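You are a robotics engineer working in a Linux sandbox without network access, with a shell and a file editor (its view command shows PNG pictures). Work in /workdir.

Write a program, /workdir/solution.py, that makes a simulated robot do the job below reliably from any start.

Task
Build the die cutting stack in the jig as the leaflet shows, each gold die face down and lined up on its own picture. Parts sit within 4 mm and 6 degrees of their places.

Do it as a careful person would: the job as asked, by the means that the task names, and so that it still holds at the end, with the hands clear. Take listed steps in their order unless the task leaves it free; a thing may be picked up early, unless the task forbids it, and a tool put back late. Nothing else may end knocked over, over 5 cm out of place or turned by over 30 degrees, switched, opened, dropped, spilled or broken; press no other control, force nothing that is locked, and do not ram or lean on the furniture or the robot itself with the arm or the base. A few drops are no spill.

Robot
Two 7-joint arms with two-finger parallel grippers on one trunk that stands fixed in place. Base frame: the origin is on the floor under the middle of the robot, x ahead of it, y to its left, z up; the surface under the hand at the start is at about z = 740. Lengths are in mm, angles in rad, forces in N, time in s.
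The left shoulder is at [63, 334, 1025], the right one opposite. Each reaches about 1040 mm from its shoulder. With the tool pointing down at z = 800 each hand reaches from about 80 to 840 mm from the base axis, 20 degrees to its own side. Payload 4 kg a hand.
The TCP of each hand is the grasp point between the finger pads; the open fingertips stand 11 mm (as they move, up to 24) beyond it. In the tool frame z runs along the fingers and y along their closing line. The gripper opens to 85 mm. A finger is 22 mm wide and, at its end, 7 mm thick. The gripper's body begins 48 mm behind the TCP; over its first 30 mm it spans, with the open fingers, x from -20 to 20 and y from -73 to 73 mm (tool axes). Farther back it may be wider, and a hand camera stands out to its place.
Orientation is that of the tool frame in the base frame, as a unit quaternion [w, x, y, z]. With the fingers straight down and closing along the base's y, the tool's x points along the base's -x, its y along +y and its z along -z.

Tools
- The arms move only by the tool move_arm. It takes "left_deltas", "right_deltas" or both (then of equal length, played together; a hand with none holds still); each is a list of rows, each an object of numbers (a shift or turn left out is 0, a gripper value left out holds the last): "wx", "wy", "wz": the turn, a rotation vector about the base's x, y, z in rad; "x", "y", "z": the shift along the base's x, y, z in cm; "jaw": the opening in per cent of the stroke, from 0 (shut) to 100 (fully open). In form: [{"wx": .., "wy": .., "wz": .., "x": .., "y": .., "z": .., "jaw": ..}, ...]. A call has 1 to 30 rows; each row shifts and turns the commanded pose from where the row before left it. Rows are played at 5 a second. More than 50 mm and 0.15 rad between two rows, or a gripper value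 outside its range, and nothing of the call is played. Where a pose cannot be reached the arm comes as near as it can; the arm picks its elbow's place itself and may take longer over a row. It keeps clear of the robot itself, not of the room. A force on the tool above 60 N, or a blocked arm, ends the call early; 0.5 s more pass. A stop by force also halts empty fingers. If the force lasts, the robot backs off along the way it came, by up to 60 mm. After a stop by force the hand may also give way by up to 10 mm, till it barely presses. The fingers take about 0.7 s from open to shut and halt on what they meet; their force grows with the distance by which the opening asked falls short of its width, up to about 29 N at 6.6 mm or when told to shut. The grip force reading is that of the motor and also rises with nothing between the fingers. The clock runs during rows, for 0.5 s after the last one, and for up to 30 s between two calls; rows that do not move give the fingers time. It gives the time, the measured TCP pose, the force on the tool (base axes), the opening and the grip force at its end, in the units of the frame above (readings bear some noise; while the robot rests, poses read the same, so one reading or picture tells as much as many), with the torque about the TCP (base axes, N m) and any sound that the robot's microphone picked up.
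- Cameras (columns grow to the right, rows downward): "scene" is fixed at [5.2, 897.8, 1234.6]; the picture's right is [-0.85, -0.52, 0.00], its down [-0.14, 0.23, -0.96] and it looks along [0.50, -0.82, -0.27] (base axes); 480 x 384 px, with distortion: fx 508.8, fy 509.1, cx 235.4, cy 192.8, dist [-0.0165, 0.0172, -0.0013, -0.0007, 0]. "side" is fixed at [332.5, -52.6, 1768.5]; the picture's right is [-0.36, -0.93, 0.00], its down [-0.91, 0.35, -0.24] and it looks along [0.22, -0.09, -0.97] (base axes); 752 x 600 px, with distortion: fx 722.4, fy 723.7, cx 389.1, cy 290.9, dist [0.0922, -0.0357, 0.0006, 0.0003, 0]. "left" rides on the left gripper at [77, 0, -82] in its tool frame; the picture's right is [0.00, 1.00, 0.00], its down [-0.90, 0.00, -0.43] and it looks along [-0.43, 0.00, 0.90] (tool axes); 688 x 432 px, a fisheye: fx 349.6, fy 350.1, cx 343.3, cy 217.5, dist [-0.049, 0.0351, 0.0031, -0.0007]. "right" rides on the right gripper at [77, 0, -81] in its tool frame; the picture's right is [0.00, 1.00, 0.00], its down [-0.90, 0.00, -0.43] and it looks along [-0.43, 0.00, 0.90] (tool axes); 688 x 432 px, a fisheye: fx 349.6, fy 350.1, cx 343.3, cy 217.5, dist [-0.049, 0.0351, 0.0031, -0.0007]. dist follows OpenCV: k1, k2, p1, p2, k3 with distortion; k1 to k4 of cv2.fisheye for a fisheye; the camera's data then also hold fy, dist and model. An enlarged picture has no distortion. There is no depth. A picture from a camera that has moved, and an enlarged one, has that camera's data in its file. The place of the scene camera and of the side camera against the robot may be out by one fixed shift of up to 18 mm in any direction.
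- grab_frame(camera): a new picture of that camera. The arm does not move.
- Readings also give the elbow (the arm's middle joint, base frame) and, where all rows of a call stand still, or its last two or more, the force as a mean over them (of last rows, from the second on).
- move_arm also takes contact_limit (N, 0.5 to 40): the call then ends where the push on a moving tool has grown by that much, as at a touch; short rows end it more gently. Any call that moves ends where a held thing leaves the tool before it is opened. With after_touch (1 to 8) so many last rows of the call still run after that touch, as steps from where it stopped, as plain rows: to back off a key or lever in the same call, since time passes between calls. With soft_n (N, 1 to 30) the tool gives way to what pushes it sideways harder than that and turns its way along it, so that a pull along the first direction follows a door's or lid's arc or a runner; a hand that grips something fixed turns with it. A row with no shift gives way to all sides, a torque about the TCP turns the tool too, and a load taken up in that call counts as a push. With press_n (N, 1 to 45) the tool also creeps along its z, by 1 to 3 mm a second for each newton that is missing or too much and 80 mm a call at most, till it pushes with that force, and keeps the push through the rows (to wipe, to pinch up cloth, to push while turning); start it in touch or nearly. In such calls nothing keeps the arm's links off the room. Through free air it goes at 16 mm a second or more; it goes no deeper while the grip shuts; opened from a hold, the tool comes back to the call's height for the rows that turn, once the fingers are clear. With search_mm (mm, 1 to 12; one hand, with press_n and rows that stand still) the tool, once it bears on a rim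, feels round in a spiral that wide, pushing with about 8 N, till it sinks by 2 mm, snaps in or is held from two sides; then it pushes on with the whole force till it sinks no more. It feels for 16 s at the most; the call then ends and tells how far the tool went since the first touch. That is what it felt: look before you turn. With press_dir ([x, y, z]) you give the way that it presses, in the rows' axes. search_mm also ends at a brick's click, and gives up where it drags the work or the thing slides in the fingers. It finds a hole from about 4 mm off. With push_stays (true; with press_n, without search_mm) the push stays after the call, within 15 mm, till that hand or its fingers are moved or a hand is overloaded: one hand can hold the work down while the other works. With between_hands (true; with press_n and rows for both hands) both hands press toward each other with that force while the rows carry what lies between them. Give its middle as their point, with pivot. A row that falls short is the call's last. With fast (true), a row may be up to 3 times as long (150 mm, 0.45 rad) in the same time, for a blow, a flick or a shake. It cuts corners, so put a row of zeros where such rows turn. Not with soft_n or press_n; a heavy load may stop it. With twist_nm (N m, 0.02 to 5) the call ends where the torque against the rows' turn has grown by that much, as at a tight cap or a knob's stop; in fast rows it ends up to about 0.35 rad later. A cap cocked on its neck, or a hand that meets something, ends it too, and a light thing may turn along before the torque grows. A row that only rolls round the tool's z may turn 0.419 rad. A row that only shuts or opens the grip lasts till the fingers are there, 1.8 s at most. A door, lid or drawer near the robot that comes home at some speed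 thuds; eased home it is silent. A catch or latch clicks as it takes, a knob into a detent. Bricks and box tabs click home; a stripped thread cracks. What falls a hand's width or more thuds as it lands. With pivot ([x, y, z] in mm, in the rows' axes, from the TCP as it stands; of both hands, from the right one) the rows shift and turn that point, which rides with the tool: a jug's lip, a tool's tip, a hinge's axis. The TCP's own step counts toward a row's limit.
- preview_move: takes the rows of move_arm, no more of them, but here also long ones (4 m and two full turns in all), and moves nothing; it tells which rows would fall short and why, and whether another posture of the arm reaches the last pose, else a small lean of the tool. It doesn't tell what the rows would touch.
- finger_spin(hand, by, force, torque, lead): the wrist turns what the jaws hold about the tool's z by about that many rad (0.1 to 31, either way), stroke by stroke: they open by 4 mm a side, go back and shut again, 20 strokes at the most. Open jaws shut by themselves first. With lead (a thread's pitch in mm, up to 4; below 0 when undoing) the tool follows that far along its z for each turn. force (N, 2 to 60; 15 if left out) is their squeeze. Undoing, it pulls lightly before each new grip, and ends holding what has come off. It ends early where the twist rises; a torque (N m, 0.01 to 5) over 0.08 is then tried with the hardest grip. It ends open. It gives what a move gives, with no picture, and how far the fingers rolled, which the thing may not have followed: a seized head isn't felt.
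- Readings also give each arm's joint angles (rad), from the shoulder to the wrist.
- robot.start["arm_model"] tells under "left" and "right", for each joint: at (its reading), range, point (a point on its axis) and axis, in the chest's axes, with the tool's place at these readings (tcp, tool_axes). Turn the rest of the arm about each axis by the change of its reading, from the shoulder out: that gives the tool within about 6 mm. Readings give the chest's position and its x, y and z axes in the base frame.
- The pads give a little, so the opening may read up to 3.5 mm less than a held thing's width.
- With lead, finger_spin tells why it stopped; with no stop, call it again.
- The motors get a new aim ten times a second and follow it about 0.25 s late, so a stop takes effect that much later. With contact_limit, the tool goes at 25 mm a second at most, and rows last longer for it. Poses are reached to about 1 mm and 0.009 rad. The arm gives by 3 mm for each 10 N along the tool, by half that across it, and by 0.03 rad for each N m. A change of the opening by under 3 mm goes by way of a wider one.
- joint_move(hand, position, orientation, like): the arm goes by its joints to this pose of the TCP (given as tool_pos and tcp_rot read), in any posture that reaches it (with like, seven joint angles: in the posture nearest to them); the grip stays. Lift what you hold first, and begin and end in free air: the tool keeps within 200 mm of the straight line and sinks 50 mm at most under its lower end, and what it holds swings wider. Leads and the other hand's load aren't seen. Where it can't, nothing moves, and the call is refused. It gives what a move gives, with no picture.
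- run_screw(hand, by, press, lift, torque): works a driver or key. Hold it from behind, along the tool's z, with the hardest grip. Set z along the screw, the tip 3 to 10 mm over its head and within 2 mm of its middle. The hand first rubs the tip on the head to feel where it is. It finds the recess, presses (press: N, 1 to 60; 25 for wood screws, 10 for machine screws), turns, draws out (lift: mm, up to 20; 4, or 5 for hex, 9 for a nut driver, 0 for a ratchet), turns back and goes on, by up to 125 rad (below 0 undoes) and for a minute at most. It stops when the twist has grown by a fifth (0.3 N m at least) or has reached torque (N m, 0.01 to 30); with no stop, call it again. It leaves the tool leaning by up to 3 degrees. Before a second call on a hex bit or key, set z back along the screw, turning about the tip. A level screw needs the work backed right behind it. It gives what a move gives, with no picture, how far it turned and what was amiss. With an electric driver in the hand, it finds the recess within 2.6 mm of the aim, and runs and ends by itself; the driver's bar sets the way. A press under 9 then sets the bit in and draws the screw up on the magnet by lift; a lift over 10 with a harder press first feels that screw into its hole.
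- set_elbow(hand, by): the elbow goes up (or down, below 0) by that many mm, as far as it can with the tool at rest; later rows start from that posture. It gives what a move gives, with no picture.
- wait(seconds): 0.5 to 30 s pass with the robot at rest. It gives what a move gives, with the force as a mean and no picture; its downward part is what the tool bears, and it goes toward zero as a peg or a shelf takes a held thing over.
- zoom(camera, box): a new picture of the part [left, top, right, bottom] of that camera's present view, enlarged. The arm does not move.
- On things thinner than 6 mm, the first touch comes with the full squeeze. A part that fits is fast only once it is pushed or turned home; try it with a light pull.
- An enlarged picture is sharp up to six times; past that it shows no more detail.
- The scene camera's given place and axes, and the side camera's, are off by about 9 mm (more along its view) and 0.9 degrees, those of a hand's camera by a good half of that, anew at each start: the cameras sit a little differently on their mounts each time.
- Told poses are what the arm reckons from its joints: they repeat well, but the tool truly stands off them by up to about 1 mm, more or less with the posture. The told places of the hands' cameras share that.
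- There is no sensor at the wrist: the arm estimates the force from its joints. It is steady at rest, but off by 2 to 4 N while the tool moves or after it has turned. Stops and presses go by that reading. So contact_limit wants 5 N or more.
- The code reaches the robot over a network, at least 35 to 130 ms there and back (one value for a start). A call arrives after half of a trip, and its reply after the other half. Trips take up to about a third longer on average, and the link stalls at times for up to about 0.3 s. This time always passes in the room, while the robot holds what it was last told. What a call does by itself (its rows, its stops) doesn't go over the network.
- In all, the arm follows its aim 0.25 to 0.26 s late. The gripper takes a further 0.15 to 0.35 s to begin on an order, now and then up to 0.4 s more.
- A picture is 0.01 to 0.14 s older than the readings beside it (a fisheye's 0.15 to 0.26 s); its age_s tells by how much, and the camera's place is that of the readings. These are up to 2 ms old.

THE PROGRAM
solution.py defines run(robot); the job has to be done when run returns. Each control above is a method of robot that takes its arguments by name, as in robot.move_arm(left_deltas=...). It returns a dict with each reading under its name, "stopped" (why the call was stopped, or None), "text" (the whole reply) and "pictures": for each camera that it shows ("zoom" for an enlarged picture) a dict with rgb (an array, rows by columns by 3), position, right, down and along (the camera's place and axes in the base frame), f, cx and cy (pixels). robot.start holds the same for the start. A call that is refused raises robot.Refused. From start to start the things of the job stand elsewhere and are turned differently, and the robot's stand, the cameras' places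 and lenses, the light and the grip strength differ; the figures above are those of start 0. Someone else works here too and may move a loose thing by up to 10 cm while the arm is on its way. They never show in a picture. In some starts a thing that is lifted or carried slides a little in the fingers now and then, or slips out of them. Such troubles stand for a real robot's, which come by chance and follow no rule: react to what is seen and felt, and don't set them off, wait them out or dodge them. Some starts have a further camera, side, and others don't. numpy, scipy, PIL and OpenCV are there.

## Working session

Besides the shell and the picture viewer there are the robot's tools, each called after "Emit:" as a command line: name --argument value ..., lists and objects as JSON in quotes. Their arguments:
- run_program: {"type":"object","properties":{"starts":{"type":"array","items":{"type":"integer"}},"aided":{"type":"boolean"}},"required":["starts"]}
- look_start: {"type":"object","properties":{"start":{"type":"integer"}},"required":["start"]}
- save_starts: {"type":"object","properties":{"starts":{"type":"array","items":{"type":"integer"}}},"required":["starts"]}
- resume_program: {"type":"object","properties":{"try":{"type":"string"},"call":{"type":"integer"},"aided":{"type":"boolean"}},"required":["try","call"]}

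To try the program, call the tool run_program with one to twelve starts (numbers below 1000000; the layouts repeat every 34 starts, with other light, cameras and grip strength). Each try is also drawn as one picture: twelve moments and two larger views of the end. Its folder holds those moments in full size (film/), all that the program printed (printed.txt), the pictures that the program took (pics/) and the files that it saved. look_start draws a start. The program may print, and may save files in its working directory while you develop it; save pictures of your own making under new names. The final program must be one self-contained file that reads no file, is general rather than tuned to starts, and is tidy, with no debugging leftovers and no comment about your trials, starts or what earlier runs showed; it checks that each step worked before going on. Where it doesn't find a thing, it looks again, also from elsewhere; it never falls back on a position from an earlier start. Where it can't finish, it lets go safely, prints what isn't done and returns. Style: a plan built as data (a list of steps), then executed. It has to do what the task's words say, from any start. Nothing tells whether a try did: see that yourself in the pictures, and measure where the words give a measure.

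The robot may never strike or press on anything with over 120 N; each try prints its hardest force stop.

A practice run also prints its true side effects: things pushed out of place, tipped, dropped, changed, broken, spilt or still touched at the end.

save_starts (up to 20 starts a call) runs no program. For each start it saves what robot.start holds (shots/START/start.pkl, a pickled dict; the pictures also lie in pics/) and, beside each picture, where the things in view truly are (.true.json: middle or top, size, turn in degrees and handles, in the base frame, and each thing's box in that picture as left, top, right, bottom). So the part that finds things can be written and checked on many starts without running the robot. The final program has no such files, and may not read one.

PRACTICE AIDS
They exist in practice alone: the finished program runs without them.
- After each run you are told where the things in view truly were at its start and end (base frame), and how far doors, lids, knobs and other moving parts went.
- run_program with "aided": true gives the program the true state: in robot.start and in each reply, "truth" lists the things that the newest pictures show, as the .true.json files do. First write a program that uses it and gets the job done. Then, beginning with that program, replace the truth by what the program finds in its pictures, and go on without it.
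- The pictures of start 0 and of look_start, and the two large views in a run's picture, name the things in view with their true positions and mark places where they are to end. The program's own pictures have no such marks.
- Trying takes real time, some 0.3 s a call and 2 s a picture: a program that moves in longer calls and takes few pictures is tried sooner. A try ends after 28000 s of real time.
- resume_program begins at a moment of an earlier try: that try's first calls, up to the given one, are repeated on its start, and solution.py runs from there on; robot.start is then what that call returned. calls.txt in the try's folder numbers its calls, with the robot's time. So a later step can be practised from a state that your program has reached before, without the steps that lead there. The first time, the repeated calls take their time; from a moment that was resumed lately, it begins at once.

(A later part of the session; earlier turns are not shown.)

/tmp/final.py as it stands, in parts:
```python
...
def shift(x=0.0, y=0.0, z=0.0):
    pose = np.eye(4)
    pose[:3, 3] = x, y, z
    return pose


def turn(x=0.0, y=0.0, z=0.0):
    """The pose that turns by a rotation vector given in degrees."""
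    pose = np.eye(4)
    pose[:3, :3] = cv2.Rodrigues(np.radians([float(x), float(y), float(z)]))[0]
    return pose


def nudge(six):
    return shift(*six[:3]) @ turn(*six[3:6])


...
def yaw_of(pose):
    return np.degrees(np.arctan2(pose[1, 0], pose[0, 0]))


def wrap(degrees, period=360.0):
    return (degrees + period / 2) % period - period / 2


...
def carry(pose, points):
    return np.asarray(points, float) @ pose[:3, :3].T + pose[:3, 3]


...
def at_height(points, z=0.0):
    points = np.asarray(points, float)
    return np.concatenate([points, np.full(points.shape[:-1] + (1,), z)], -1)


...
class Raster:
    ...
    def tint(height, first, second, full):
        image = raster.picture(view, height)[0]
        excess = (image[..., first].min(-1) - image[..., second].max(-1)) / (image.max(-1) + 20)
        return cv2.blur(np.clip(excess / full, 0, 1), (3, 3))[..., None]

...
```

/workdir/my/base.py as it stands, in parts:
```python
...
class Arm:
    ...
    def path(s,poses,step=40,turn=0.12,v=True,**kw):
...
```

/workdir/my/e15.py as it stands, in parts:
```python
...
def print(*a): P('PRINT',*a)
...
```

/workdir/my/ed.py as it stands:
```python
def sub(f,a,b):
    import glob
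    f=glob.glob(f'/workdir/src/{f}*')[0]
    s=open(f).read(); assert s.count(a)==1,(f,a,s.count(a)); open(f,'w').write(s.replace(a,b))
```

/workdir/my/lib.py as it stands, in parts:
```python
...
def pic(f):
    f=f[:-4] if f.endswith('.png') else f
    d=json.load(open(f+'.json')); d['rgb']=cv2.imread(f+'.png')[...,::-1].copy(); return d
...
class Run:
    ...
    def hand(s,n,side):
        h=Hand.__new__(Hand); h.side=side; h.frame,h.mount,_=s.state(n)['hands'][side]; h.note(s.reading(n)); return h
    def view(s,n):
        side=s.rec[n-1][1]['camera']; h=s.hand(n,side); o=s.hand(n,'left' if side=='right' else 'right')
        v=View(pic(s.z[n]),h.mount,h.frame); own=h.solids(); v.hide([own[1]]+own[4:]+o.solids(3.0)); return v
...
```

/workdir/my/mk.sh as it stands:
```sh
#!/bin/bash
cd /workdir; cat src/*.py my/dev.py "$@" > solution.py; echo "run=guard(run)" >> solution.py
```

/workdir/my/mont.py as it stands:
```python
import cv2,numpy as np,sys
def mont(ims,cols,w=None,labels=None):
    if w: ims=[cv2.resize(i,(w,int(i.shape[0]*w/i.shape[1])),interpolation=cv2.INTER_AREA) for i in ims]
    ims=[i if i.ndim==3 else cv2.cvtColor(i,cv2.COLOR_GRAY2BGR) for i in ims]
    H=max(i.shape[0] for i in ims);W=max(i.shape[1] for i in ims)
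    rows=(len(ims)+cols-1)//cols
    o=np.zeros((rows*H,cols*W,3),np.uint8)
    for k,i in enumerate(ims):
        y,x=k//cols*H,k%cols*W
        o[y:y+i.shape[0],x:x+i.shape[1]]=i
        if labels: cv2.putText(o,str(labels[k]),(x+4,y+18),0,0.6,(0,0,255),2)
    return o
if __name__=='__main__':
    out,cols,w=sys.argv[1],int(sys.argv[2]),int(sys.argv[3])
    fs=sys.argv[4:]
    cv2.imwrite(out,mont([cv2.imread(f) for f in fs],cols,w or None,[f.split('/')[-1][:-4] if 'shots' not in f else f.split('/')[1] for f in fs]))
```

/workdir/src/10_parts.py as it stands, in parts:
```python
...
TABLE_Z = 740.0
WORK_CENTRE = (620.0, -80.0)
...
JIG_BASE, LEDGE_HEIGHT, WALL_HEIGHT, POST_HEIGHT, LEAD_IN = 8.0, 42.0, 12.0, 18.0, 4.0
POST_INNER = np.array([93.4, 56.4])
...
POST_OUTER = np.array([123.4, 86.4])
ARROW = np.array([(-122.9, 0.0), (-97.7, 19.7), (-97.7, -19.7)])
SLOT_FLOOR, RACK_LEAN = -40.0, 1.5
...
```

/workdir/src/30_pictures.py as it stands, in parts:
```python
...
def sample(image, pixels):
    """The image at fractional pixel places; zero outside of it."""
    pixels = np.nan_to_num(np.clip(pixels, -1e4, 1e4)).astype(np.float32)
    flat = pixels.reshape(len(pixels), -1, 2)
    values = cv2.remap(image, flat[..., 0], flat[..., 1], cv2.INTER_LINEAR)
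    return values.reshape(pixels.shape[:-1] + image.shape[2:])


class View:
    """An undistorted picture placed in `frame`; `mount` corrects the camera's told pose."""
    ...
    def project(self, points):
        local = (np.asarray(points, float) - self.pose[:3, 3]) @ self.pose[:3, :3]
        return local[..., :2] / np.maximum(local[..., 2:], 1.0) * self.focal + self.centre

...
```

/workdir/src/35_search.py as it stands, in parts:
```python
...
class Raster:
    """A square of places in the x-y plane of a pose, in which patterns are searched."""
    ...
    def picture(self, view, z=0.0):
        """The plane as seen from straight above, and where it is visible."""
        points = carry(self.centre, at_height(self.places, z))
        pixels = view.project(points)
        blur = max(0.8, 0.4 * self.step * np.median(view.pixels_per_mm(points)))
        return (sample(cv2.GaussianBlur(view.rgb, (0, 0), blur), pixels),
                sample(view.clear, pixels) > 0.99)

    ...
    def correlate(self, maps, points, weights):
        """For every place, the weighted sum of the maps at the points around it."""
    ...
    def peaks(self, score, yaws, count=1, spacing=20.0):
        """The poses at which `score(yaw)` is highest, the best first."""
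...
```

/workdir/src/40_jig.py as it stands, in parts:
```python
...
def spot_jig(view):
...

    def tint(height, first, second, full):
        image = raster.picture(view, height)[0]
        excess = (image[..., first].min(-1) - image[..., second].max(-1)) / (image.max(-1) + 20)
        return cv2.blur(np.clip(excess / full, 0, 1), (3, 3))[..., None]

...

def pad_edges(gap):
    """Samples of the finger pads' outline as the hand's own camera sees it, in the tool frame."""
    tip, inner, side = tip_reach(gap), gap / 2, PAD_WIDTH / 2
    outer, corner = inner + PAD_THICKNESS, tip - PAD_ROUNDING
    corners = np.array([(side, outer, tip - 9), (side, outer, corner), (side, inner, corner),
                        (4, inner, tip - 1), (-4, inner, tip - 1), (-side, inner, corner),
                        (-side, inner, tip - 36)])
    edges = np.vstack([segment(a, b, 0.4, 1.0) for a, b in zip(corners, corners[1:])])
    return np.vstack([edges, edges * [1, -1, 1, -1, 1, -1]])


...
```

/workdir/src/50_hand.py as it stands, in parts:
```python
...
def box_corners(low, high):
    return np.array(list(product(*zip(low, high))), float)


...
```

```bash
cd /workdir; cat > my/t_jig.py <<'EOF'
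from lib import *
from multiprocessing import Pool
old=spot_jig
def new(view):
    raster = Raster(shift(*WORK_CENTRE, TABLE_Z + JIG_BASE + LEDGE_HEIGHT), 480, 3.0)

    def spots(height, first, second, full):
        image = raster.picture(view, height)[0]
        excess = (image[..., first].min(-1) - image[..., second].max(-1)) / (image.max(-1) + 20)
        excess = np.clip((excess - cv2.blur(excess, (31, 31))) / full, 0, 1)
        return cv2.blur(excess, (5, 5))[..., None]

    teal, red = spots(0, [1, 2], [0], 0.15), spots(-LEDGE_HEIGHT, [0], [1, 2], 0.4)
    marks = [(teal, (POST_INNER + POST_OUTER) / 2 * signs) for signs in product((1, -1), repeat=2)]
    marks.append((red, ARROW.mean(0)))

    def score(yaw):
        return np.prod([raster.correlate(layer, carry(turn(z=yaw), [(*place, 0)]), [[1.0]])
                        for layer, place in marks], 0)
    return raster.peaks(score, np.arange(-180, 180, 3),count=2,spacing=40)
def job(d):
    f=sorted(glob.glob(d+'/pics/*_zoom.png'),key=lambda f:int(f.split('/')[-1].split('_')[0]))
    try: l=[l for l in open(d+'/log.txt') if ' cal right' in l][0]
    except Exception: return []
    t=np.array(re.findall(r'\[(.*?)\]',l)[0].split(),float)
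    if '473' in d: t[:]=(633,-110,790,0,0,0)
    p=pic(f[0]); out=[]
    for g in ((1,1,1),(0.8,1,1.2),(1.2,1,0.8),(0.5,0.5,0.5),(1,0.85,1),(0.85,1,0.85),(1.5,1.5,1.5)):
        v=View(dict(p,rgb=np.clip(p['rgb']*np.array(g),0,255)))
        o=old(v); n=new(v)
        e=lambda q:(norm(q[:2,3]-t[:2]),abs(wrap(yaw_of(q)-t[5])))
        out.append((d,g,e(o) if o is not None else (999,0),e(n[0].pose),n[0].share,n[1].share))
    return out
if __name__=='__main__':
    R=[r for o in Pool(8).map(job,sorted(glob.glob('runs/*'))) for r in o]
    for g in sorted({r[1] for r in R}):
        Q=[r for r in R if r[1]==g]
        print(g,len(Q),'old bad',sum(r[2][0]>25 for r in Q),'new bad',sum(r[3][0]>25 for r in Q),'new err',np.max([r[3] for r in Q if r[3][0]<25],0),'best',np.percentile([r[4] for r in Q],[0,5,50]),'second',max(r[5] for r in Q))
    print([r for r in R if '473' in r[0] and r[1]==(1,1,1)])
EOF
nproc; time python3 my/t_jig.py
```

```text
2
(0.5, 0.5, 0.5) 132 old bad 0 new bad 0 new err [15.58  0.54] best [0.93 0.95 0.97] second 0.1089300662279129
(0.8, 1, 1.2) 132 old bad 129 new bad 0 new err [16.55  3.12] best [0.36 0.73 0.98] second 0.09078383445739746
(0.85, 1, 0.85) 132 old bad 2 new bad 0 new err [15.58  0.54] best [0.97 0.98 0.99] second 0.1549268513917923
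(1, 0.85, 1) 132 old bad 0 new bad 0 new err [15.58  3.01] best [0.92 0.94 0.97] second 0.14108283817768097
(1, 1, 1) 132 old bad 1 new bad 0 new err [15.58  0.54] best [0.95 0.97 0.99] second 0.1384812295436859
(1.2, 1, 0.8) 132 old bad 128 new bad 0 new err [15.58  0.54] best [0.49 0.88 0.96] second 0.6869967579841614
(1.5, 1.5, 1.5) 132 old bad 2 new bad 0 new err [15.58  0.54] best [0.2  0.84 0.98] second 0.20228798687458038
[('runs/050_start473', (1, 1, 1), (np.float64(220.02045359466015), np.float64(177.0)), (np.float64(11.661903789690601), np.float64(0.0)), np.float64(1.0), np.float64(0.03621115908026695))]
real	4m39.708s
user	9m5.517s
sys	0m4.105s
```

```bash
cd /workdir; cat > my/t.py <<'EOF'
import sys; sys.path.insert(0,'my')
from ed import sub
import glob
s=open(glob.glob('src/40*')[0]).read()
a=s.index('    def tint(height, first'); b=s.index('def pad_edges')
sub('40', s[a:b], '''    def spots(height, first, second, full):
        image = raster.picture(view, height)[0]
        excess = (image[..., first].min(-1) - image[..., second].max(-1)) / (image.max(-1) + 20)
        excess = np.clip((excess - cv2.blur(excess, (31, 31))) / full, 0, 1)
        return cv2.blur(excess, (5, 5))[..., None]

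    teal, red = spots(0, [1, 2], [0], 0.15), spots(-LEDGE_HEIGHT, [0], [1, 2], 0.4)
    marks = [(teal, (POST_INNER + POST_OUTER) / 2 * signs) for signs in product((1, -1), repeat=2)]
    marks.append((red, ARROW.mean(0)))

    def score(yaw):
        return np.prod([raster.correlate(layer, carry(turn(z=yaw), [(*place, 0)]), [[1.0]])
                        for layer, place in marks], 0)

    best, = raster.peaks(score, np.arange(-180, 180, 3))
    return best.pose if best.share > 0.3 else None


''')
EOF
python3 my/t.py; cat src/42_dies* src/44_flat* src/64_setting*; cat my/dev.py
```

```text
# ---------------------------------------------------------------- seeing dies and their pictures

GOLD_ON_PAPER = fading(0.5, 0.5, -1)


def die_edges(name, inset=0.0, step=1.5):
    """Samples of a die's outline, drawn in by `inset` mm."""
    edges = polygon_edges(at_height(np.reshape(DIES[name].outline, (-1, 2)) / 10), step, 0.4)
    edges[:, :2] += inset * np.c_[-edges[:, 4], edges[:, 3]]
    return edges


def picture_pose(name):
    x, y, yaw = DIES[name].picture
    return level_pose(x, y, SHEET.thickness / 2, yaw)


def print_edges(names=DIES):
    """Samples of the outlines of the printed pictures, in the sheet's frame."""
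    return np.vstack([carry_edges(picture_pose(name), die_edges(name, PRINT_INSET)[::2])
                      for name in names])


def is_plain(view, name, pose):
    """A die has one colour right up to its outline, whereas its picture has a white border."""
    rim, inside, outside = (carry(pose, die_edges(name, inset)[:, :3]) for inset in (0.55, 2, -1.5))
    seen = view.sees(outside)
    rim, inside, outside = (sample(view.rgb, view.project(p))[seen] for p in (rim, inside, outside))
    DEBUG('plain', name, (norm(rim - inside, axis=1) < norm(rim - outside, axis=1)).mean())
    return (norm(rim - inside, axis=1) < norm(rim - outside, axis=1)).sum() > 0.8 * seen.sum()


def spot_die(view, name, near, radius, turned=180, **options):
    """The die's pose in the plane of `near`, or None if it is not seen there."""
    for seen in find_shapes(view, die_edges(name), near, radius, turned, **options):
        DEBUG('spot', name, radius, 'strength' in options, seen.share)
        if seen.share > 0.65 and is_plain(view, name, seen.pose):
            return seen.pose
    return None


def die_grip(name):
    """The point midway between the pads in the die's frame, with y along the closing line; the
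    width between the pads there; and an opening at which they pass the die safely."""
    direction, offset = DIES[name].grip
    frame = turn(z=direction - 90) @ shift(-offset)
    x, y, _ = carry(inv(frame), die_edges(name, step=0.3)[:, :3]).T
    held, passed = y[abs(x) <= PAD_WIDTH / 2], y[abs(x) <= PAD_WIDTH / 2 + 5]
    middle = (held.min() + held.max()) / 2
    return frame @ shift(y=middle), np.ptp(held), 2 * abs(passed - middle).max() + 11


# ---------------------------------------------------------------- seeing flat parts

def rim_edges(part, inset=0.0):
    half = np.array([part.length, part.width]) / 2 - inset
    return polygon_edges(at_height(half * [(1, 1), (-1, 1), (-1, -1), (1, -1)]), 3.0, 8.0)


def face_edges(part):
    """The edges by which a part is measured when its face is in view."""
    return print_edges() if part is SHEET else rim_edges(part)


def is_green(views, points):
    colours = [sample(view.rgb, view.project(points))[view.sees(points)] for view in views]
    tints = [np.median((c[:, 1] - c[:, 0]) / (c[:, 1] + 10)) for c in colours if len(c)]
    DEBUG('tint', np.array(tints))
    return np.mean(tints or [0.0]) > 0.12


def looks_right(views, part, pose):
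    """Tells a part in the rack: the sheet by its print, the others by their top edge's colour."""
    if part is SHEET:
        facing = max(views, key=lambda view: unit(carry(inv(pose), view.pose[:3, 3]))[2])
        edges = print_edges()
        DEBUG('print', pose[:3, 3], fit_shape([facing], edges[edges[:, 1] > -25], pose, (3, 3, 2, 2, 1, 1)).share)
        return fit_shape([facing], edges[edges[:, 1] > -25], pose, (3, 3, 2, 2, 1, 1)).share > 0.6
    rim = carry(pose, rim_edges(part, RIM_WIDTH / 2)[:, :3])
    return is_green(views, rim[rim[:, 2] > rim[:, 2].max() - 5]) == part.green


def fit_standing(views, part, pose):
    """Refines the pose of a part in the rack on the upper part of its rim."""
    edges = rim_edges(part)

    def place(values, k=0):
        return pose @ about((0, part.width / 2, 0), nudge(values))

    fit = fit_edges(views, [edges[edges[:, 1] > -20]] * len(views), place,
                    (10, 0.3, 5, 0.1, 3, 0.1), (10, 6, 4, 3, 3),
                    colour_change if part is SHEET else stripe(part.thickness), 2.0)
    DEBUG('standing', part.name, place(fit.values)[:3, 3], fit.shares, fit.share)
    return Sighting(place(fit.values), fit.share)


def find_standing(views, part, near, radius):
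    """The pose of the part of this kind that stands nearest to the jig, or None."""
    half = part.length / 2
    raster = Raster(shift(near[0], near[1], SLOT_FLOOR + part.width), radius + half, 2.5)
    maps = [raster.edge_maps(view) for view in views]
    rim = segment((-half, 0, 0), (half, 0, 0), 5.0, 4.0)
    beyond = [segment((x * (half + 5), 0, 0), (x * (half + 30), 0, 0), 5.0) for x in (1, -1)]

    def score(yaw):
        on, *past = (np.min([raster.match_edges(m, edges, yaw) for m in maps], 0)
                     for edges in (rim, *beyond))
        return on - 0.7 * np.maximum(np.max(past, 0), 0)

    below_rim = turn(x=90 - RACK_LEAN) @ shift(y=-part.width / 2)
    sightings = [fit_standing(views, part, peak.pose @ below_rim)
                 for peak in raster.peaks(score, np.arange(-66, 67, 1.5), count=30, spacing=15)]
    poses = []
    for pose, share in sorted(sightings, key=lambda sighting: -sighting.share):
        if share > 0.7 and all(abs((inv(other) @ pose)[2, 3]) > 20 for other in poses):
            poses.append(pose)
    return min((pose for pose in poses if looks_right(views, part, pose)),
               key=lambda pose: pose[1, 3], default=None)


# ---------------------------------------------------------------- setting dies

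BOARD_SIDE = (-40.0, -280.0, PEG_TOP + DIE_THICKNESS)
STACK = box_corners((*-POCKET, 0), (*POCKET, SHIM_LEVEL))
DIE_DEPTH = 4.5
CARRY_HEIGHT = 32.0


def die_goal(job, name):
    return job.sheet @ picture_pose(name) @ shift(z=DIE_THICKNESS)


def set_die(job, name):
    goal, pose = die_goal(job, name), find_die(job, name)
    if pose[2, 3] < 0:
        release_die(job.right, name, goal, pick_die(job.right, name, pose, goal))
        pose = goal
    line_up(job.right, name, pose, goal)


def find_die(job, name):
    """The die's pose on its peg or, if it has left that, on the stack."""
    hand = job.right
    for eye in ((0, 40, 400), (-130, 0, 380), (40, -110, 380), (-60, 120, 340)):
        if job.board_view is None:
            hand.move(hand.viewpoint(BOARD_SIDE, eye, -120), jaw=STROKE)
            job.board_view = hand.look(BOARD_SIDE, 280)
            job.board_view.hide([STACK])
        pose = spot_die(job.board_view, name, shift(*BOARD_SIDE), 260)
        if pose is not None:
            return pose
        job.board_view = None
    return find_fallen(hand, name)


def find_fallen(hand, name):
    """The pose of a die that lies anywhere on the stack."""
    for x, y in ((10, 0), (-60, -60), (30, -100)):
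        hand.move(hand.viewpoint((0, 0, 0), (x, y, 230), 180), jaw=STROKE)
        pose = spot_die(hand.look((0, 0, 0), 130), name, shift(z=SHIM_LEVEL), 115,
                        strength=GOLD_ON_PAPER)
        if pose is not None:
            return pose
    raise Trouble(f"the {name} die is neither on its peg nor on the stack")


def check_die(hand, name, pose, radius):
    pose = spot_die(hand.look(pose[:3, 3], 35 + radius), name, pose, radius, 20)
    if pose is None:
        raise Trouble(f"the {name} die is no longer where it was")
    return pose


def pick_die(hand, name, pose, goal):
    """Takes the die by its rim and lifts it; gives the die's pose in the hand."""
    middle, width, opening = die_grip(name)
    grips = [middle @ pointing_down(0, 0, tip_reach(width) - DIE_DEPTH, yaw) for yaw in (0, 180)]
    grip = min(grips, key=lambda grip: max(abs(hand.heading(end @ grip)) for end in (pose, goal)))
    hand.move(shift(z=55) @ pose @ grip, jaw=opening)
    pose = check_die(hand, name, pose, 15)
    hand.move(shift(z=25) @ pose @ grip)
    hand.move(pose @ grip, step=5, contact_limit=8)
    pose = check_die(hand, name, pose, 4)
    hand.set_jaw(width - 3.5, 4)
    if hand.squeeze < FIRM_FORCE:
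        hand.set_jaw(hand.gap - 5.2)
    DEBUG('die grip', width, hand.gap, hand.squeeze)
    if hand.squeeze < HOLDING_FORCE:
        raise Trouble(f"the fingers did not close on the {name} die")
    held = inv(hand.pose) @ pose
    hand.way_down = [shift(z=CARRY_HEIGHT - pose[2, 3]) @ hand.pose, hand.pose]
    hand.move(hand.way_down[0], step=15)
    if hand.squeeze < HOLDING_FORCE:
        raise Trouble(f"the {name} die has slipped out of the fingers")
    pose = hand.pose @ held
    seen = spot_die(hand.look(pose[:3, 3], 38), name, pose, 8, 20, spread=(3, 3, 1, 2, 2, 6))
    DEBUG('die held', six(inv(pose) @ seen) if seen is not None else None, hand.gap)
    return held if seen is None else inv(hand.pose) @ seen


def release_die(hand, name, goal, held):
    """Brings the die just above its picture and lets go; the fingers keep off the sheet."""
    level = level_pose(*held[:3, 3], yaw_of(held)) @ turn(x=180)
    above = shift(z=15) @ goal
    tool = hand.within_reach(above @ inv(level), above[:3, 3])
    corners = np.vstack([*(box_corners(*box) for box in tool_boxes(hand.gap + 6)),
                         carry(held, die_edges(name)[:, :3])])
    tool = shift(z=goal[2, 3] + 1.7 - carry(tool, corners)[:, 2].min()) @ tool
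    hand.move(shift(z=CARRY_HEIGHT - 10) @ tool, shift(z=8) @ tool)
    hand.way_down = [tool]
    hand.move(tool, step=4)
    DEBUG('at release', six(inv(tool) @ hand.pose), hand.gap, hand.squeeze)
    gap = hand.gap
    hand.set_jaw(gap)
    hand.set_jaw(gap + 6)
    hand.way_down = []
    hand.lift_off()


def lined_up(pose, goal, slack):
    distance, angle = apart(pose, goal)
    return distance < 1.5 * slack and angle < 2.5 * slack


def see_die(hand, name, near):
    """The pose of a die that lies near this pose, seen from where the hand is or from above.

    Gold does not stand out against a yellow picture, so close to that pose any edge will do.
    """
    for eye in (None, (30, 0, 175), (-30, -50, 185), (0, 20, 195)):
        if eye:
            hand.move(hand.viewpoint(near[:3, 3], eye, -160), jaw=60)
        view = hand.look(near[:3, 3], 55)
        for radius, turned, strength in ((30, 180, GOLD_ON_PAPER), (8, 15, colour_change)):
            seen = spot_die(view, name, near, radius, turned, strength=strength)
            if seen is not None:
                return seen
    raise Trouble(f"the {name} die is not where it was put")


def line_up(hand, name, pose, goal):
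    """Slides the die under the fingertips until it is seen at its goal."""
    for drags in range(16):
        seen = see_die(hand, name, goal if drags else pose)
        DEBUG('die slid' if drags else 'die set', name, six(inv(goal) @ seen)[[0, 1, 5]], 1)
        if lined_up(seen, goal, slack=min(1 + 0.1 * drags, 1.6)):
            return
        spin = np.clip(1.3 * yaw_of(inv(seen) @ goal), -40, 40)
        way = goal[:3, 3] - seen[:3, 3]
        hand.drag(seen[:3, 3], 6, shift(*way[:2]) @ about(seen[:3, 3], turn(z=spin)))
    raise Trouble(f"the {name} die could not be lined up")


def dies_amiss(job, view, names, slack):
    """Those of the dies that the view does not show on their pictures."""
    amiss = []
    for name in names:
        goal = die_goal(job, name)
        pose = spot_die(view, name, goal, 8, 15, strength=GOLD_ON_PAPER)
        DEBUG('die check', name, six(inv(goal) @ pose)[[0, 1, 5]] if pose is not None else None)
        if pose is None or not lined_up(pose, goal, slack):
            amiss.append(name)
    return amiss


def check_dies(job):
    """Looks at all dies once more before they are covered, and lines up those that have moved."""
    for name in dies_amiss(job, look_at_sheet(job, covered=True), DIES, slack=1.3):
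        line_up(job.right, name, die_goal(job, name), die_goal(job, name))


def check_stack(job):
    """Looks at the dies through the top plate and the shim."""
    hand, amiss = job.right, list(DIES)
    for eye in ((10, 0, 210), (-50, -40, 230), (20, -60, 250)):
        hand.move(hand.viewpoint((0, 0, 0), eye, 180), jaw=STROKE)
        amiss = dies_amiss(job, hand.look((0, 0, 0), 120), amiss, slack=2.4)
        if not amiss:
            return
    raise Trouble("not seen in place: " + ", ".join(amiss))

import pickle,time,builtins
np.set_printoptions(precision=2, suppress=True, linewidth=190)
LOG=open('log.txt','w'); SPY=[None]
def P(*a):
    builtins.print(*[round(float(x),2) if isinstance(x,(float,np.floating)) else x for x in a],file=LOG); LOG.flush()
def print(*a):
    P('PRINT',*a); builtins.print(' '.join(map(str,a))[:90])
def DEBUG(*a): P(' ',SPY[0].n,*a)
class Spy:
    def __init__(s,robot):
        s.r=robot; s.start=robot.start; s.Refused=robot.Refused; s.truth=robot.start.get('truth'); s.n=0; s.last=robot.start; SPY[0]=s; s.rec=[]
    def __getattr__(s,k):
        def f(**kw):
            s.n+=1; r=getattr(s.r,k)(**kw)
            if r.get('truth') and r['pictures']: s.truth=r['truth']
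            if 'time_s' in r: s.last=r
            if r.get('stopped'): P('  STOP',s.n,k,r['stopped'])
            for key in r:
                if k not in ('zoom','grab_frame','preview_move') and key not in s.start and key!='truth' and 'joints allow' not in key and 'mean force' not in key and not key.startswith('stopped'): P('  NOTE',s.n,key,'::',r[key] if r[key]!=key else '')
            s.rec.append((k,kw,{a:b for a,b in r.items() if a!='pictures'}))
            return r
        return f
    def tr(s,name): return [t for t in s.truth or [] if name in t['name']]
    def show(s,*names):
        for n in names:
            for t in s.tr(n): P('    T',t['name'],t['centre'],t['yaw'],t['tilt'],t['foot_top_z'])
def TRUTH(hand,name,pose):
    p=hand.frame@pose; ts=SPY[0].tr(name.split()[0] if 'green' in name else name)
    if ts:
        t=min(ts,key=lambda t:norm(t['centre']-p[:3,3])); P('      truth',name,t['centre'],t['yaw'],t['tilt'],'diff',t['centre']-p[:3,3])
def SHOW(v,edges,pose):
    im=np.ascontiguousarray(np.clip(v.rgb*(0.7+0.3*v.clear[...,None]),0,255).astype(np.uint8)[...,::-1])
    for u in v.project(carry(pose,edges[:,:3])):
        if abs(u).max()<5000: cv2.circle(im,(int(u[0]*16),int(u[1]*16)),14,(0,0,255),-1,cv2.LINE_AA,4)
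    cv2.imwrite(f'show{SPY[0].n:03d}.jpg',im)
def STEP(job,step):
    P('STEP',SPY[0].n,step.words,SPY[0].last['time_s'],time.process_time())
    st={k:v for k,v in vars(job).items() if k not in('left','right','board_view','robot') and not callable(v)}
    STATES[SPY[0].n]=dict(step=PLAN.index(step),job=st,hands={h.side:(h.frame,h.mount,h.aim) for h in (job.left,job.right)})
    pickle.dump(STATES,open('states.pkl','wb'))
STATES={}
def six(p): return np.r_[p[:3,3],rotvec(p)]
def guard(f):
    def g(robot):
        robot=Spy(robot)
        try: f(robot)
        except Exception:
            import traceback; P(traceback.format_exc()[-700:]); builtins.print('EXC')
        P('END',robot.n); pickle.dump(robot.rec,open('rec.pkl','wb'))
    return g
```

```bash
cd /workdir; cat > my/t_cast.py <<'EOF'
from lib import *
R=[]
for d in sorted(glob.glob('runs/04[0-79]*')+glob.glob('runs/05*')):
    try: r=Run(d[5:]); L=open(d+'/log.txt').read().split('\n')
    except Exception: continue
    c={}
    for l in L:
        m=re.match(r'\s+(\d+) cal (\w+) \[(.*?)\] \[(.*?)\]',l)
        if m and m[2] not in c:
            n=sorted(k for k in r.z if k<=int(m[1]))[-2]; j=nudge(np.array(m[3].split(),float))
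            if '473' in d: j=shift(633,-110,790); n=min(r.z)
            v=View(pic(r.z[n]),nudge(np.array(m[4].split(),float)))
            c[m[2]]=np.median(sample(v.smooth,v.project(carry(j,box_corners((-20,-20,0),(20,20,0))))),0)
    T={'shim':[],'plate':[]}
    for a,b in zip(L,L[1:]):
        if ' tint ' in a and ' laid ' in b and float(b.split()[-2])>0.8:
            t=np.array(re.findall(r'\[(.*?)\]',a)[0].split(),float)
            if len(t)==2: T['shim' if 'shim' in b else 'plate'].append(t)
    if c: R.append((d[5:],c,T))
C=np.array([v for r in R for v in r[1].values()])
print(len(C),'G',np.percentile(C[:,1],[0,5,50,95,100]),'R/G',np.percentile(C[:,0]/C[:,1],[0,5,50,95,100]),'B/G',np.percentile(C[:,2]/C[:,1],[0,5,50,95,100]))
print([r[1] for r in R if '473' in r[0]])
for k in T:
    X=np.array([(t[i],1-r[1][s][0]/r[1][s][1]) for r in R for t in r[2][k] for i,s in enumerate(('left','right')) if len(r[1])==2])
    M=X.reshape(-1,2,2).mean(1)
    print(k,len(X),'mean tint',np.percentile(M[:,0],[0,5,50,95,100]),'corr',np.corrcoef(X.T)[0,1],'balanced',np.percentile(M[:,0]-M[:,1],[0,5,50,95,100]))
EOF
python3 my/t_cast.py; cat runs/049*/log.txt runs/050*/log.txt runs/046*/log.txt runs/044*/log.txt| grep ' tint ' | python3 -c "
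import sys,re,numpy as np
v=[np.mean(np.array(re.findall(r'\[(.*?)\]',l)[0].split() or [0],float)) for l in sys.stdin if '[' in l]
print(np.histogram(v,np.arange(-0.2,0.62,0.04)))"
```

```text
99 G [143.51 174.24 205.18 252.18 254.75] R/G [0.88 0.97 1.02 1.06 1.08] B/G [0.9  0.9  0.95 1.   1.07]
[{'right': array([162.39, 185.54, 198.93], dtype=float32)}]
shim 44 mean tint [-0.02 -0.01  0.01  0.04  0.06] corr 0.9568681496240868 balanced [0.01 0.02 0.03 0.04 0.04]
plate 88 mean tint [0.2  0.29 0.41 0.44 0.46] corr 0.3944050627566246 balanced [0.21 0.31 0.42 0.44 0.44]
(array([ 0,  0,  1,  6, 33, 30, 11,  2,  1,  2,  4,  4,  6, 38, 62, 24,  2,
        0,  0,  0]), array([-2.00000000e-01, -1.60000000e-01, -1.20000000e-01, -8.00000000e-02,
       -4.00000000e-02,  2.77555756e-17,  4.00000000e-02,  8.00000000e-02,
        1.20000000e-01,  1.60000000e-01,  2.00000000e-01,  2.40000000e-01,
        2.80000000e-01,  3.20000000e-01,  3.60000000e-01,  4.00000000e-01,
        4.40000000e-01,  4.80000000e-01,  5.20000000e-01,  5.60000000e-01,
        6.00000000e-01]))cat: 'runs/044*/log.txt': No such file or directory
```

Emit:
save_starts --starts '[2000,2001,2002,2003,2004,2005,2006,2007,2008,2009,2010,2011,2012,2013,2014,2015,2016,2017,2018,473]'

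```text
shots/2000: start.pkl, pics/000_scene.true.json, pics/000_right.true.json, pics/000_left.true.json, pics/000_side.true.json
shots/2001: start.pkl, pics/000_scene.true.json, pics/000_right.true.json, pics/000_left.true.json, pics/000_side.true.json
shots/2002: start.pkl, pics/000_scene.true.json, pics/000_right.true.json, pics/000_left.true.json, pics/000_side.true.json
shots/2003: start.pkl, pics/000_scene.true.json, pics/000_right.true.json, pics/000_left.true.json, pics/000_side.true.json
shots/2004: start.pkl, pics/000_scene.true.json, pics/000_right.true.json, pics/000_left.true.json, pics/000_side.true.json
shots/2005: start.pkl, pics/000_scene.true.json, pics/000_right.true.json, pics/000_left.true.json, pics/000_side.true.json
shots/2006: start.pkl, pics/000_scene.true.json, pics/000_right.true.json, pics/000_left.true.json, pics/000_side.true.json
shots/2007: start.pkl, pics/000_scene.true.json, pics/000_right.true.json, pics/000_left.true.json, pics/000_side.true.json
shots/2008: start.pkl, pics/000_scene.true.json, pics/000_right.true.json, pics/000_left.true.json, pics/000_side.true.json
shots/2009: start.pkl, pics/000_scene.true.json, pics/000_right.true.json, pics/000_left.true.json, pics/000_side.true.json
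shots/2010: start.pkl, pics/000_scene.true.json, pics/000_right.true.json, pics/000_left.true.json, pics/000_side.true.json
shots/2011: start.pkl, pics/000_scene.true.json, pics/000_right.true.json, pics/000_left.true.json, pics/000_side.true.json
shots/2012: start.pkl, pics/000_scene.true.json, pics/000_right.true.json, pics/000_left.true.json, pics/000_side.true.json
shots/2013: start.pkl, pics/000_scene.true.json, pics/000_right.true.json, pics/000_left.true.json, pics/000_side.true.json
shots/2014: start.pkl, pics/000_scene.true.json, pics/000_right.true.json, pics/000_left.true.json, pics/000_side.true.json
shots/2015: start.pkl, pics/000_scene.true.json, pics/000_right.true.json, pics/000_left.true.json, pics/000_side.true.json
shots/2016: start.pkl, pics/000_scene.true.json, pics/000_right.true.json, pics/000_left.true.json, pics/000_side.true.json
shots/2017: start.pkl, pics/000_scene.true.json, pics/000_right.true.json, pics/000_left.true.json, pics/000_side.true.json
shots/2018: start.pkl, pics/000_scene.true.json, pics/000_right.true.json, pics/000_left.true.json, pics/000_side.true.json
shots/473: start.pkl, pics/000_scene.true.json, pics/000_right.true.json, pics/000_left.true.json, pics/000_side.true.json
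```

```bash
cd /workdir; ls shots | tr '\n' ' '; df -h . | tail -1
```

```text
0 1 10 11 12 13 14 15 16 17 18 19 2 20 2000 2001 2002 2003 2004 2005 2006 2007 2008 2009 2010 2011 2012 2013 2014 2015 2016 2017 2018 21 22 23 24 25 26 27 28 29 3 30 31 32 33 4 473 5 6 7 8 9 /dev/vda        252G   13G   69G  16% /
```

```bash
cd /workdir; cat > my/t_light.py <<'EOF'
from lib import *
D={}
for d in glob.glob('runs/*')+glob.glob('shots/*'):
    s=int(re.findall(r'\d+$',d)[0])
    if glob.glob(d+'/pics/000_scene.png') and (s not in D or 'shots' in d): D[s]=d
R=[]
for s,d in sorted(D.items()):
    row=[s]
    for c in ('scene','left','right'):
        im=cv2.imread(f'{d}/pics/000_{c}.png')[...,::-1].astype(np.float32); m=im.reshape(-1,3).mean(0)
        g=im[...,1]; noise=np.median(abs(g-cv2.blur(g,(3,3))))
        row+=[m[1],m[0]/m[1],m[2]/m[1],noise]
    R.append(row)
R=np.array(R); print(len(R)); print(np.percentile(R[:,1:],[0,2,10,50,90,98,100],axis=0))
med=np.median(R[:,1:],0); sd=1.48*np.median(abs(R[:,1:]-med),0)+0.005
z=abs(R[:,1:]-med)/sd
for i in np.argsort(-z.max(1))[:14]: print(int(R[i,0]),R[i,1:],z[i].max().round(1))
EOF
python3 my/t_light.py
```

```text
186
[[ 98.33   0.95   0.81   0.56  96.     0.9    0.78   0.44  99.39   0.92   0.76   0.44]
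 [106.3    0.98   0.82   0.63 103.43   0.95   0.81   0.44 110.94   1.01   0.77   0.56]
 [112.38   1.     0.85   0.67 112.14   1.     0.83   0.56 117.7    1.04   0.81   0.56]
 [129.66   1.05   0.89   1.   128.45   1.05   0.89   0.78 134.39   1.08   0.85   0.78]
 [152.53   1.09   0.94   1.44 151.99   1.1    0.96   1.33 157.12   1.14   0.9    1.33]
 [166.86   1.11   0.96   1.67 168.65   1.12   1.01   1.44 175.77   1.16   0.94   1.44]
 [173.95   1.29   0.97   1.67 176.04   1.18   1.05   1.56 199.19   1.17   0.99   1.56]]
219 [144.28   1.29   0.84   1.   174.4    1.05   0.87   0.56 148.61   1.06   0.89   0.67] 6.1
215 [141.19   1.07   0.86   1.67 172.93   1.07   0.88   0.78 199.19   1.08   0.84   0.89] 4.1
473 [124.03   1.     0.97   0.89 113.37   0.99   0.93   1.   121.31   0.92   0.97   0.67] 3.7
64 [111.85   0.97   0.95   0.89 119.11   1.08   0.9    1.22 126.99   1.04   0.99   0.78] 3.4
2 [149.57   1.07   0.9    0.67 167.76   1.04   0.91   0.56 187.23   1.05   0.88   0.56] 3.4
338 [143.99   1.02   0.89   0.67 153.03   0.9    1.03   1.   155.89   1.09   0.87   0.89] 3.2
450 [142.2    1.02   0.95   0.67 135.44   0.97   1.05   1.   150.35   1.08   0.88   0.67] 3.1
101 [144.99   0.98   0.95   1.11 176.04   0.99   0.98   1.   148.78   1.01   0.93   1.33] 3.0
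467 [137.31   1.02   0.88   1.33 134.52   0.98   0.87   0.56 181.43   1.02   0.85   1.33] 3.0
452 [147.8    1.04   0.88   1.   150.19   1.06   0.85   0.78 180.4    1.08   0.82   1.44] 2.9
45 [139.59   1.05   0.89   0.78 127.56   1.18   0.83   1.11 120.25   1.13   0.86   0.78] 2.9
67 [125.99   1.04   0.87   0.89 114.46   1.05   0.89   1.22 130.49   0.96   0.9    0.56] 2.8
222 [106.55   1.09   0.81   0.67 138.94   1.17   0.78   1.22 129.62   1.14   0.79   1.22] 2.8
414 [173.95   1.     0.92   1.33 159.     1.02   0.93   1.   149.36   1.14   0.85   0.89] 2.7
```

```bash
cd /workdir; cat > my/t.py <<'EOF'
import sys; sys.path.insert(0,'my')
from ed import sub
sub('10','SLOT_FLOOR, RACK_LEAN','GREY_SPOTS = np.array([(100.0, 0.0), (0.0, 62.0), (0.0, -62.0), (-82.0, 0.0)])\nSLOT_FLOOR, RACK_LEAN')
sub('30','''    """An undistorted picture placed in `frame`; `mount` corrects the camera's told pose."""

    def __init__(self, picture, mount=np.eye(4), frame=np.eye(4)):
        self.rgb = np.asarray(picture["rgb"], np.float32)
''','''    """An undistorted picture placed in `frame`.

    `mount` corrects the camera's told pose, and `gains` its colour cast.
    """

    def __init__(self, picture, mount=np.eye(4), frame=np.eye(4), gains=1.0):
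        self.rgb = (np.asarray(picture["rgb"]) * gains).astype(np.float32)
''')
sub('40','''def pad_edges(gap):''','''def white_balance(views, jig):
    """The gains for red, green and blue that make the jig's grey base look grey."""
    spots = carry(jig, at_height(GREY_SPOTS, -LEDGE_HEIGHT))
    grey = np.median([sample(view.smooth, view.project(spots)) for view in views], (0, 1))
    return grey.mean() / grey


def pad_edges(gap):''')
sub('50','self.frame, self.mount = np.eye(4), np.eye(4)','self.frame, self.mount, self.gains = np.eye(4), np.eye(4), np.ones(3)')
sub('50','self.mount, self.frame)','self.mount, self.frame, self.gains)')
sub('60','''    hand.mount = mount
''','''    hand.mount, hand.gains = mount, hand.gains * white_balance(views, jig)
''')
sub('60',"gives its pose and corrects the camera's mount.","gives its pose and calibrates the hand's camera.")
sub('44','> 0.12','> 0.14')
EOF
python3 my/t.py; cat > my/t_wb.py <<'EOF'
from lib import *
X=[]
for d in sorted(glob.glob('runs/04[69]*')+glob.glob('runs/05*')):
    try: r=Run(d[5:]); L=open(d+'/log.txt').read().split('\n')
    except Exception: continue
    if '473' in d: continue
    for l in L:
        m=re.match(r'\s+(\d+) cal (\w+) \[(.*?)\] \[(.*?)\]',l)
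        if m:
            ns=sorted(k for k in r.z if k<=int(m[1]))[-6:-1]; j=nudge(np.array(m[3].split(),float))
            vs=[View(pic(r.z[n]),nudge(np.array(m[4].split(),float))) for n in ns]
            g=white_balance(vs,j); v=vs[-1]
            w=np.median(sample(v.smooth,v.project(carry(j,box_corners((-20,-20,0),(20,20,0))))),0)
            X.append(np.r_[g,w*g/(w*g)[1],w[1]])
X=np.array(X); print(np.percentile(X,[0,5,50,95,100],axis=0))
EOF
python3 my/t_wb.py; sh my/mk.sh
```

```text
[[  0.93   0.97   0.98   0.97   1.     0.99 158.87]
 [  0.94   0.97   1.     0.99   1.     0.99 175.98]
 [  0.97   0.99   1.05   1.     1.     1.   206.2 ]
 [  1.01   1.     1.09   1.     1.     1.02 252.  ]
 [  1.03   1.01   1.09   1.06   1.     1.06 254.75]]
```

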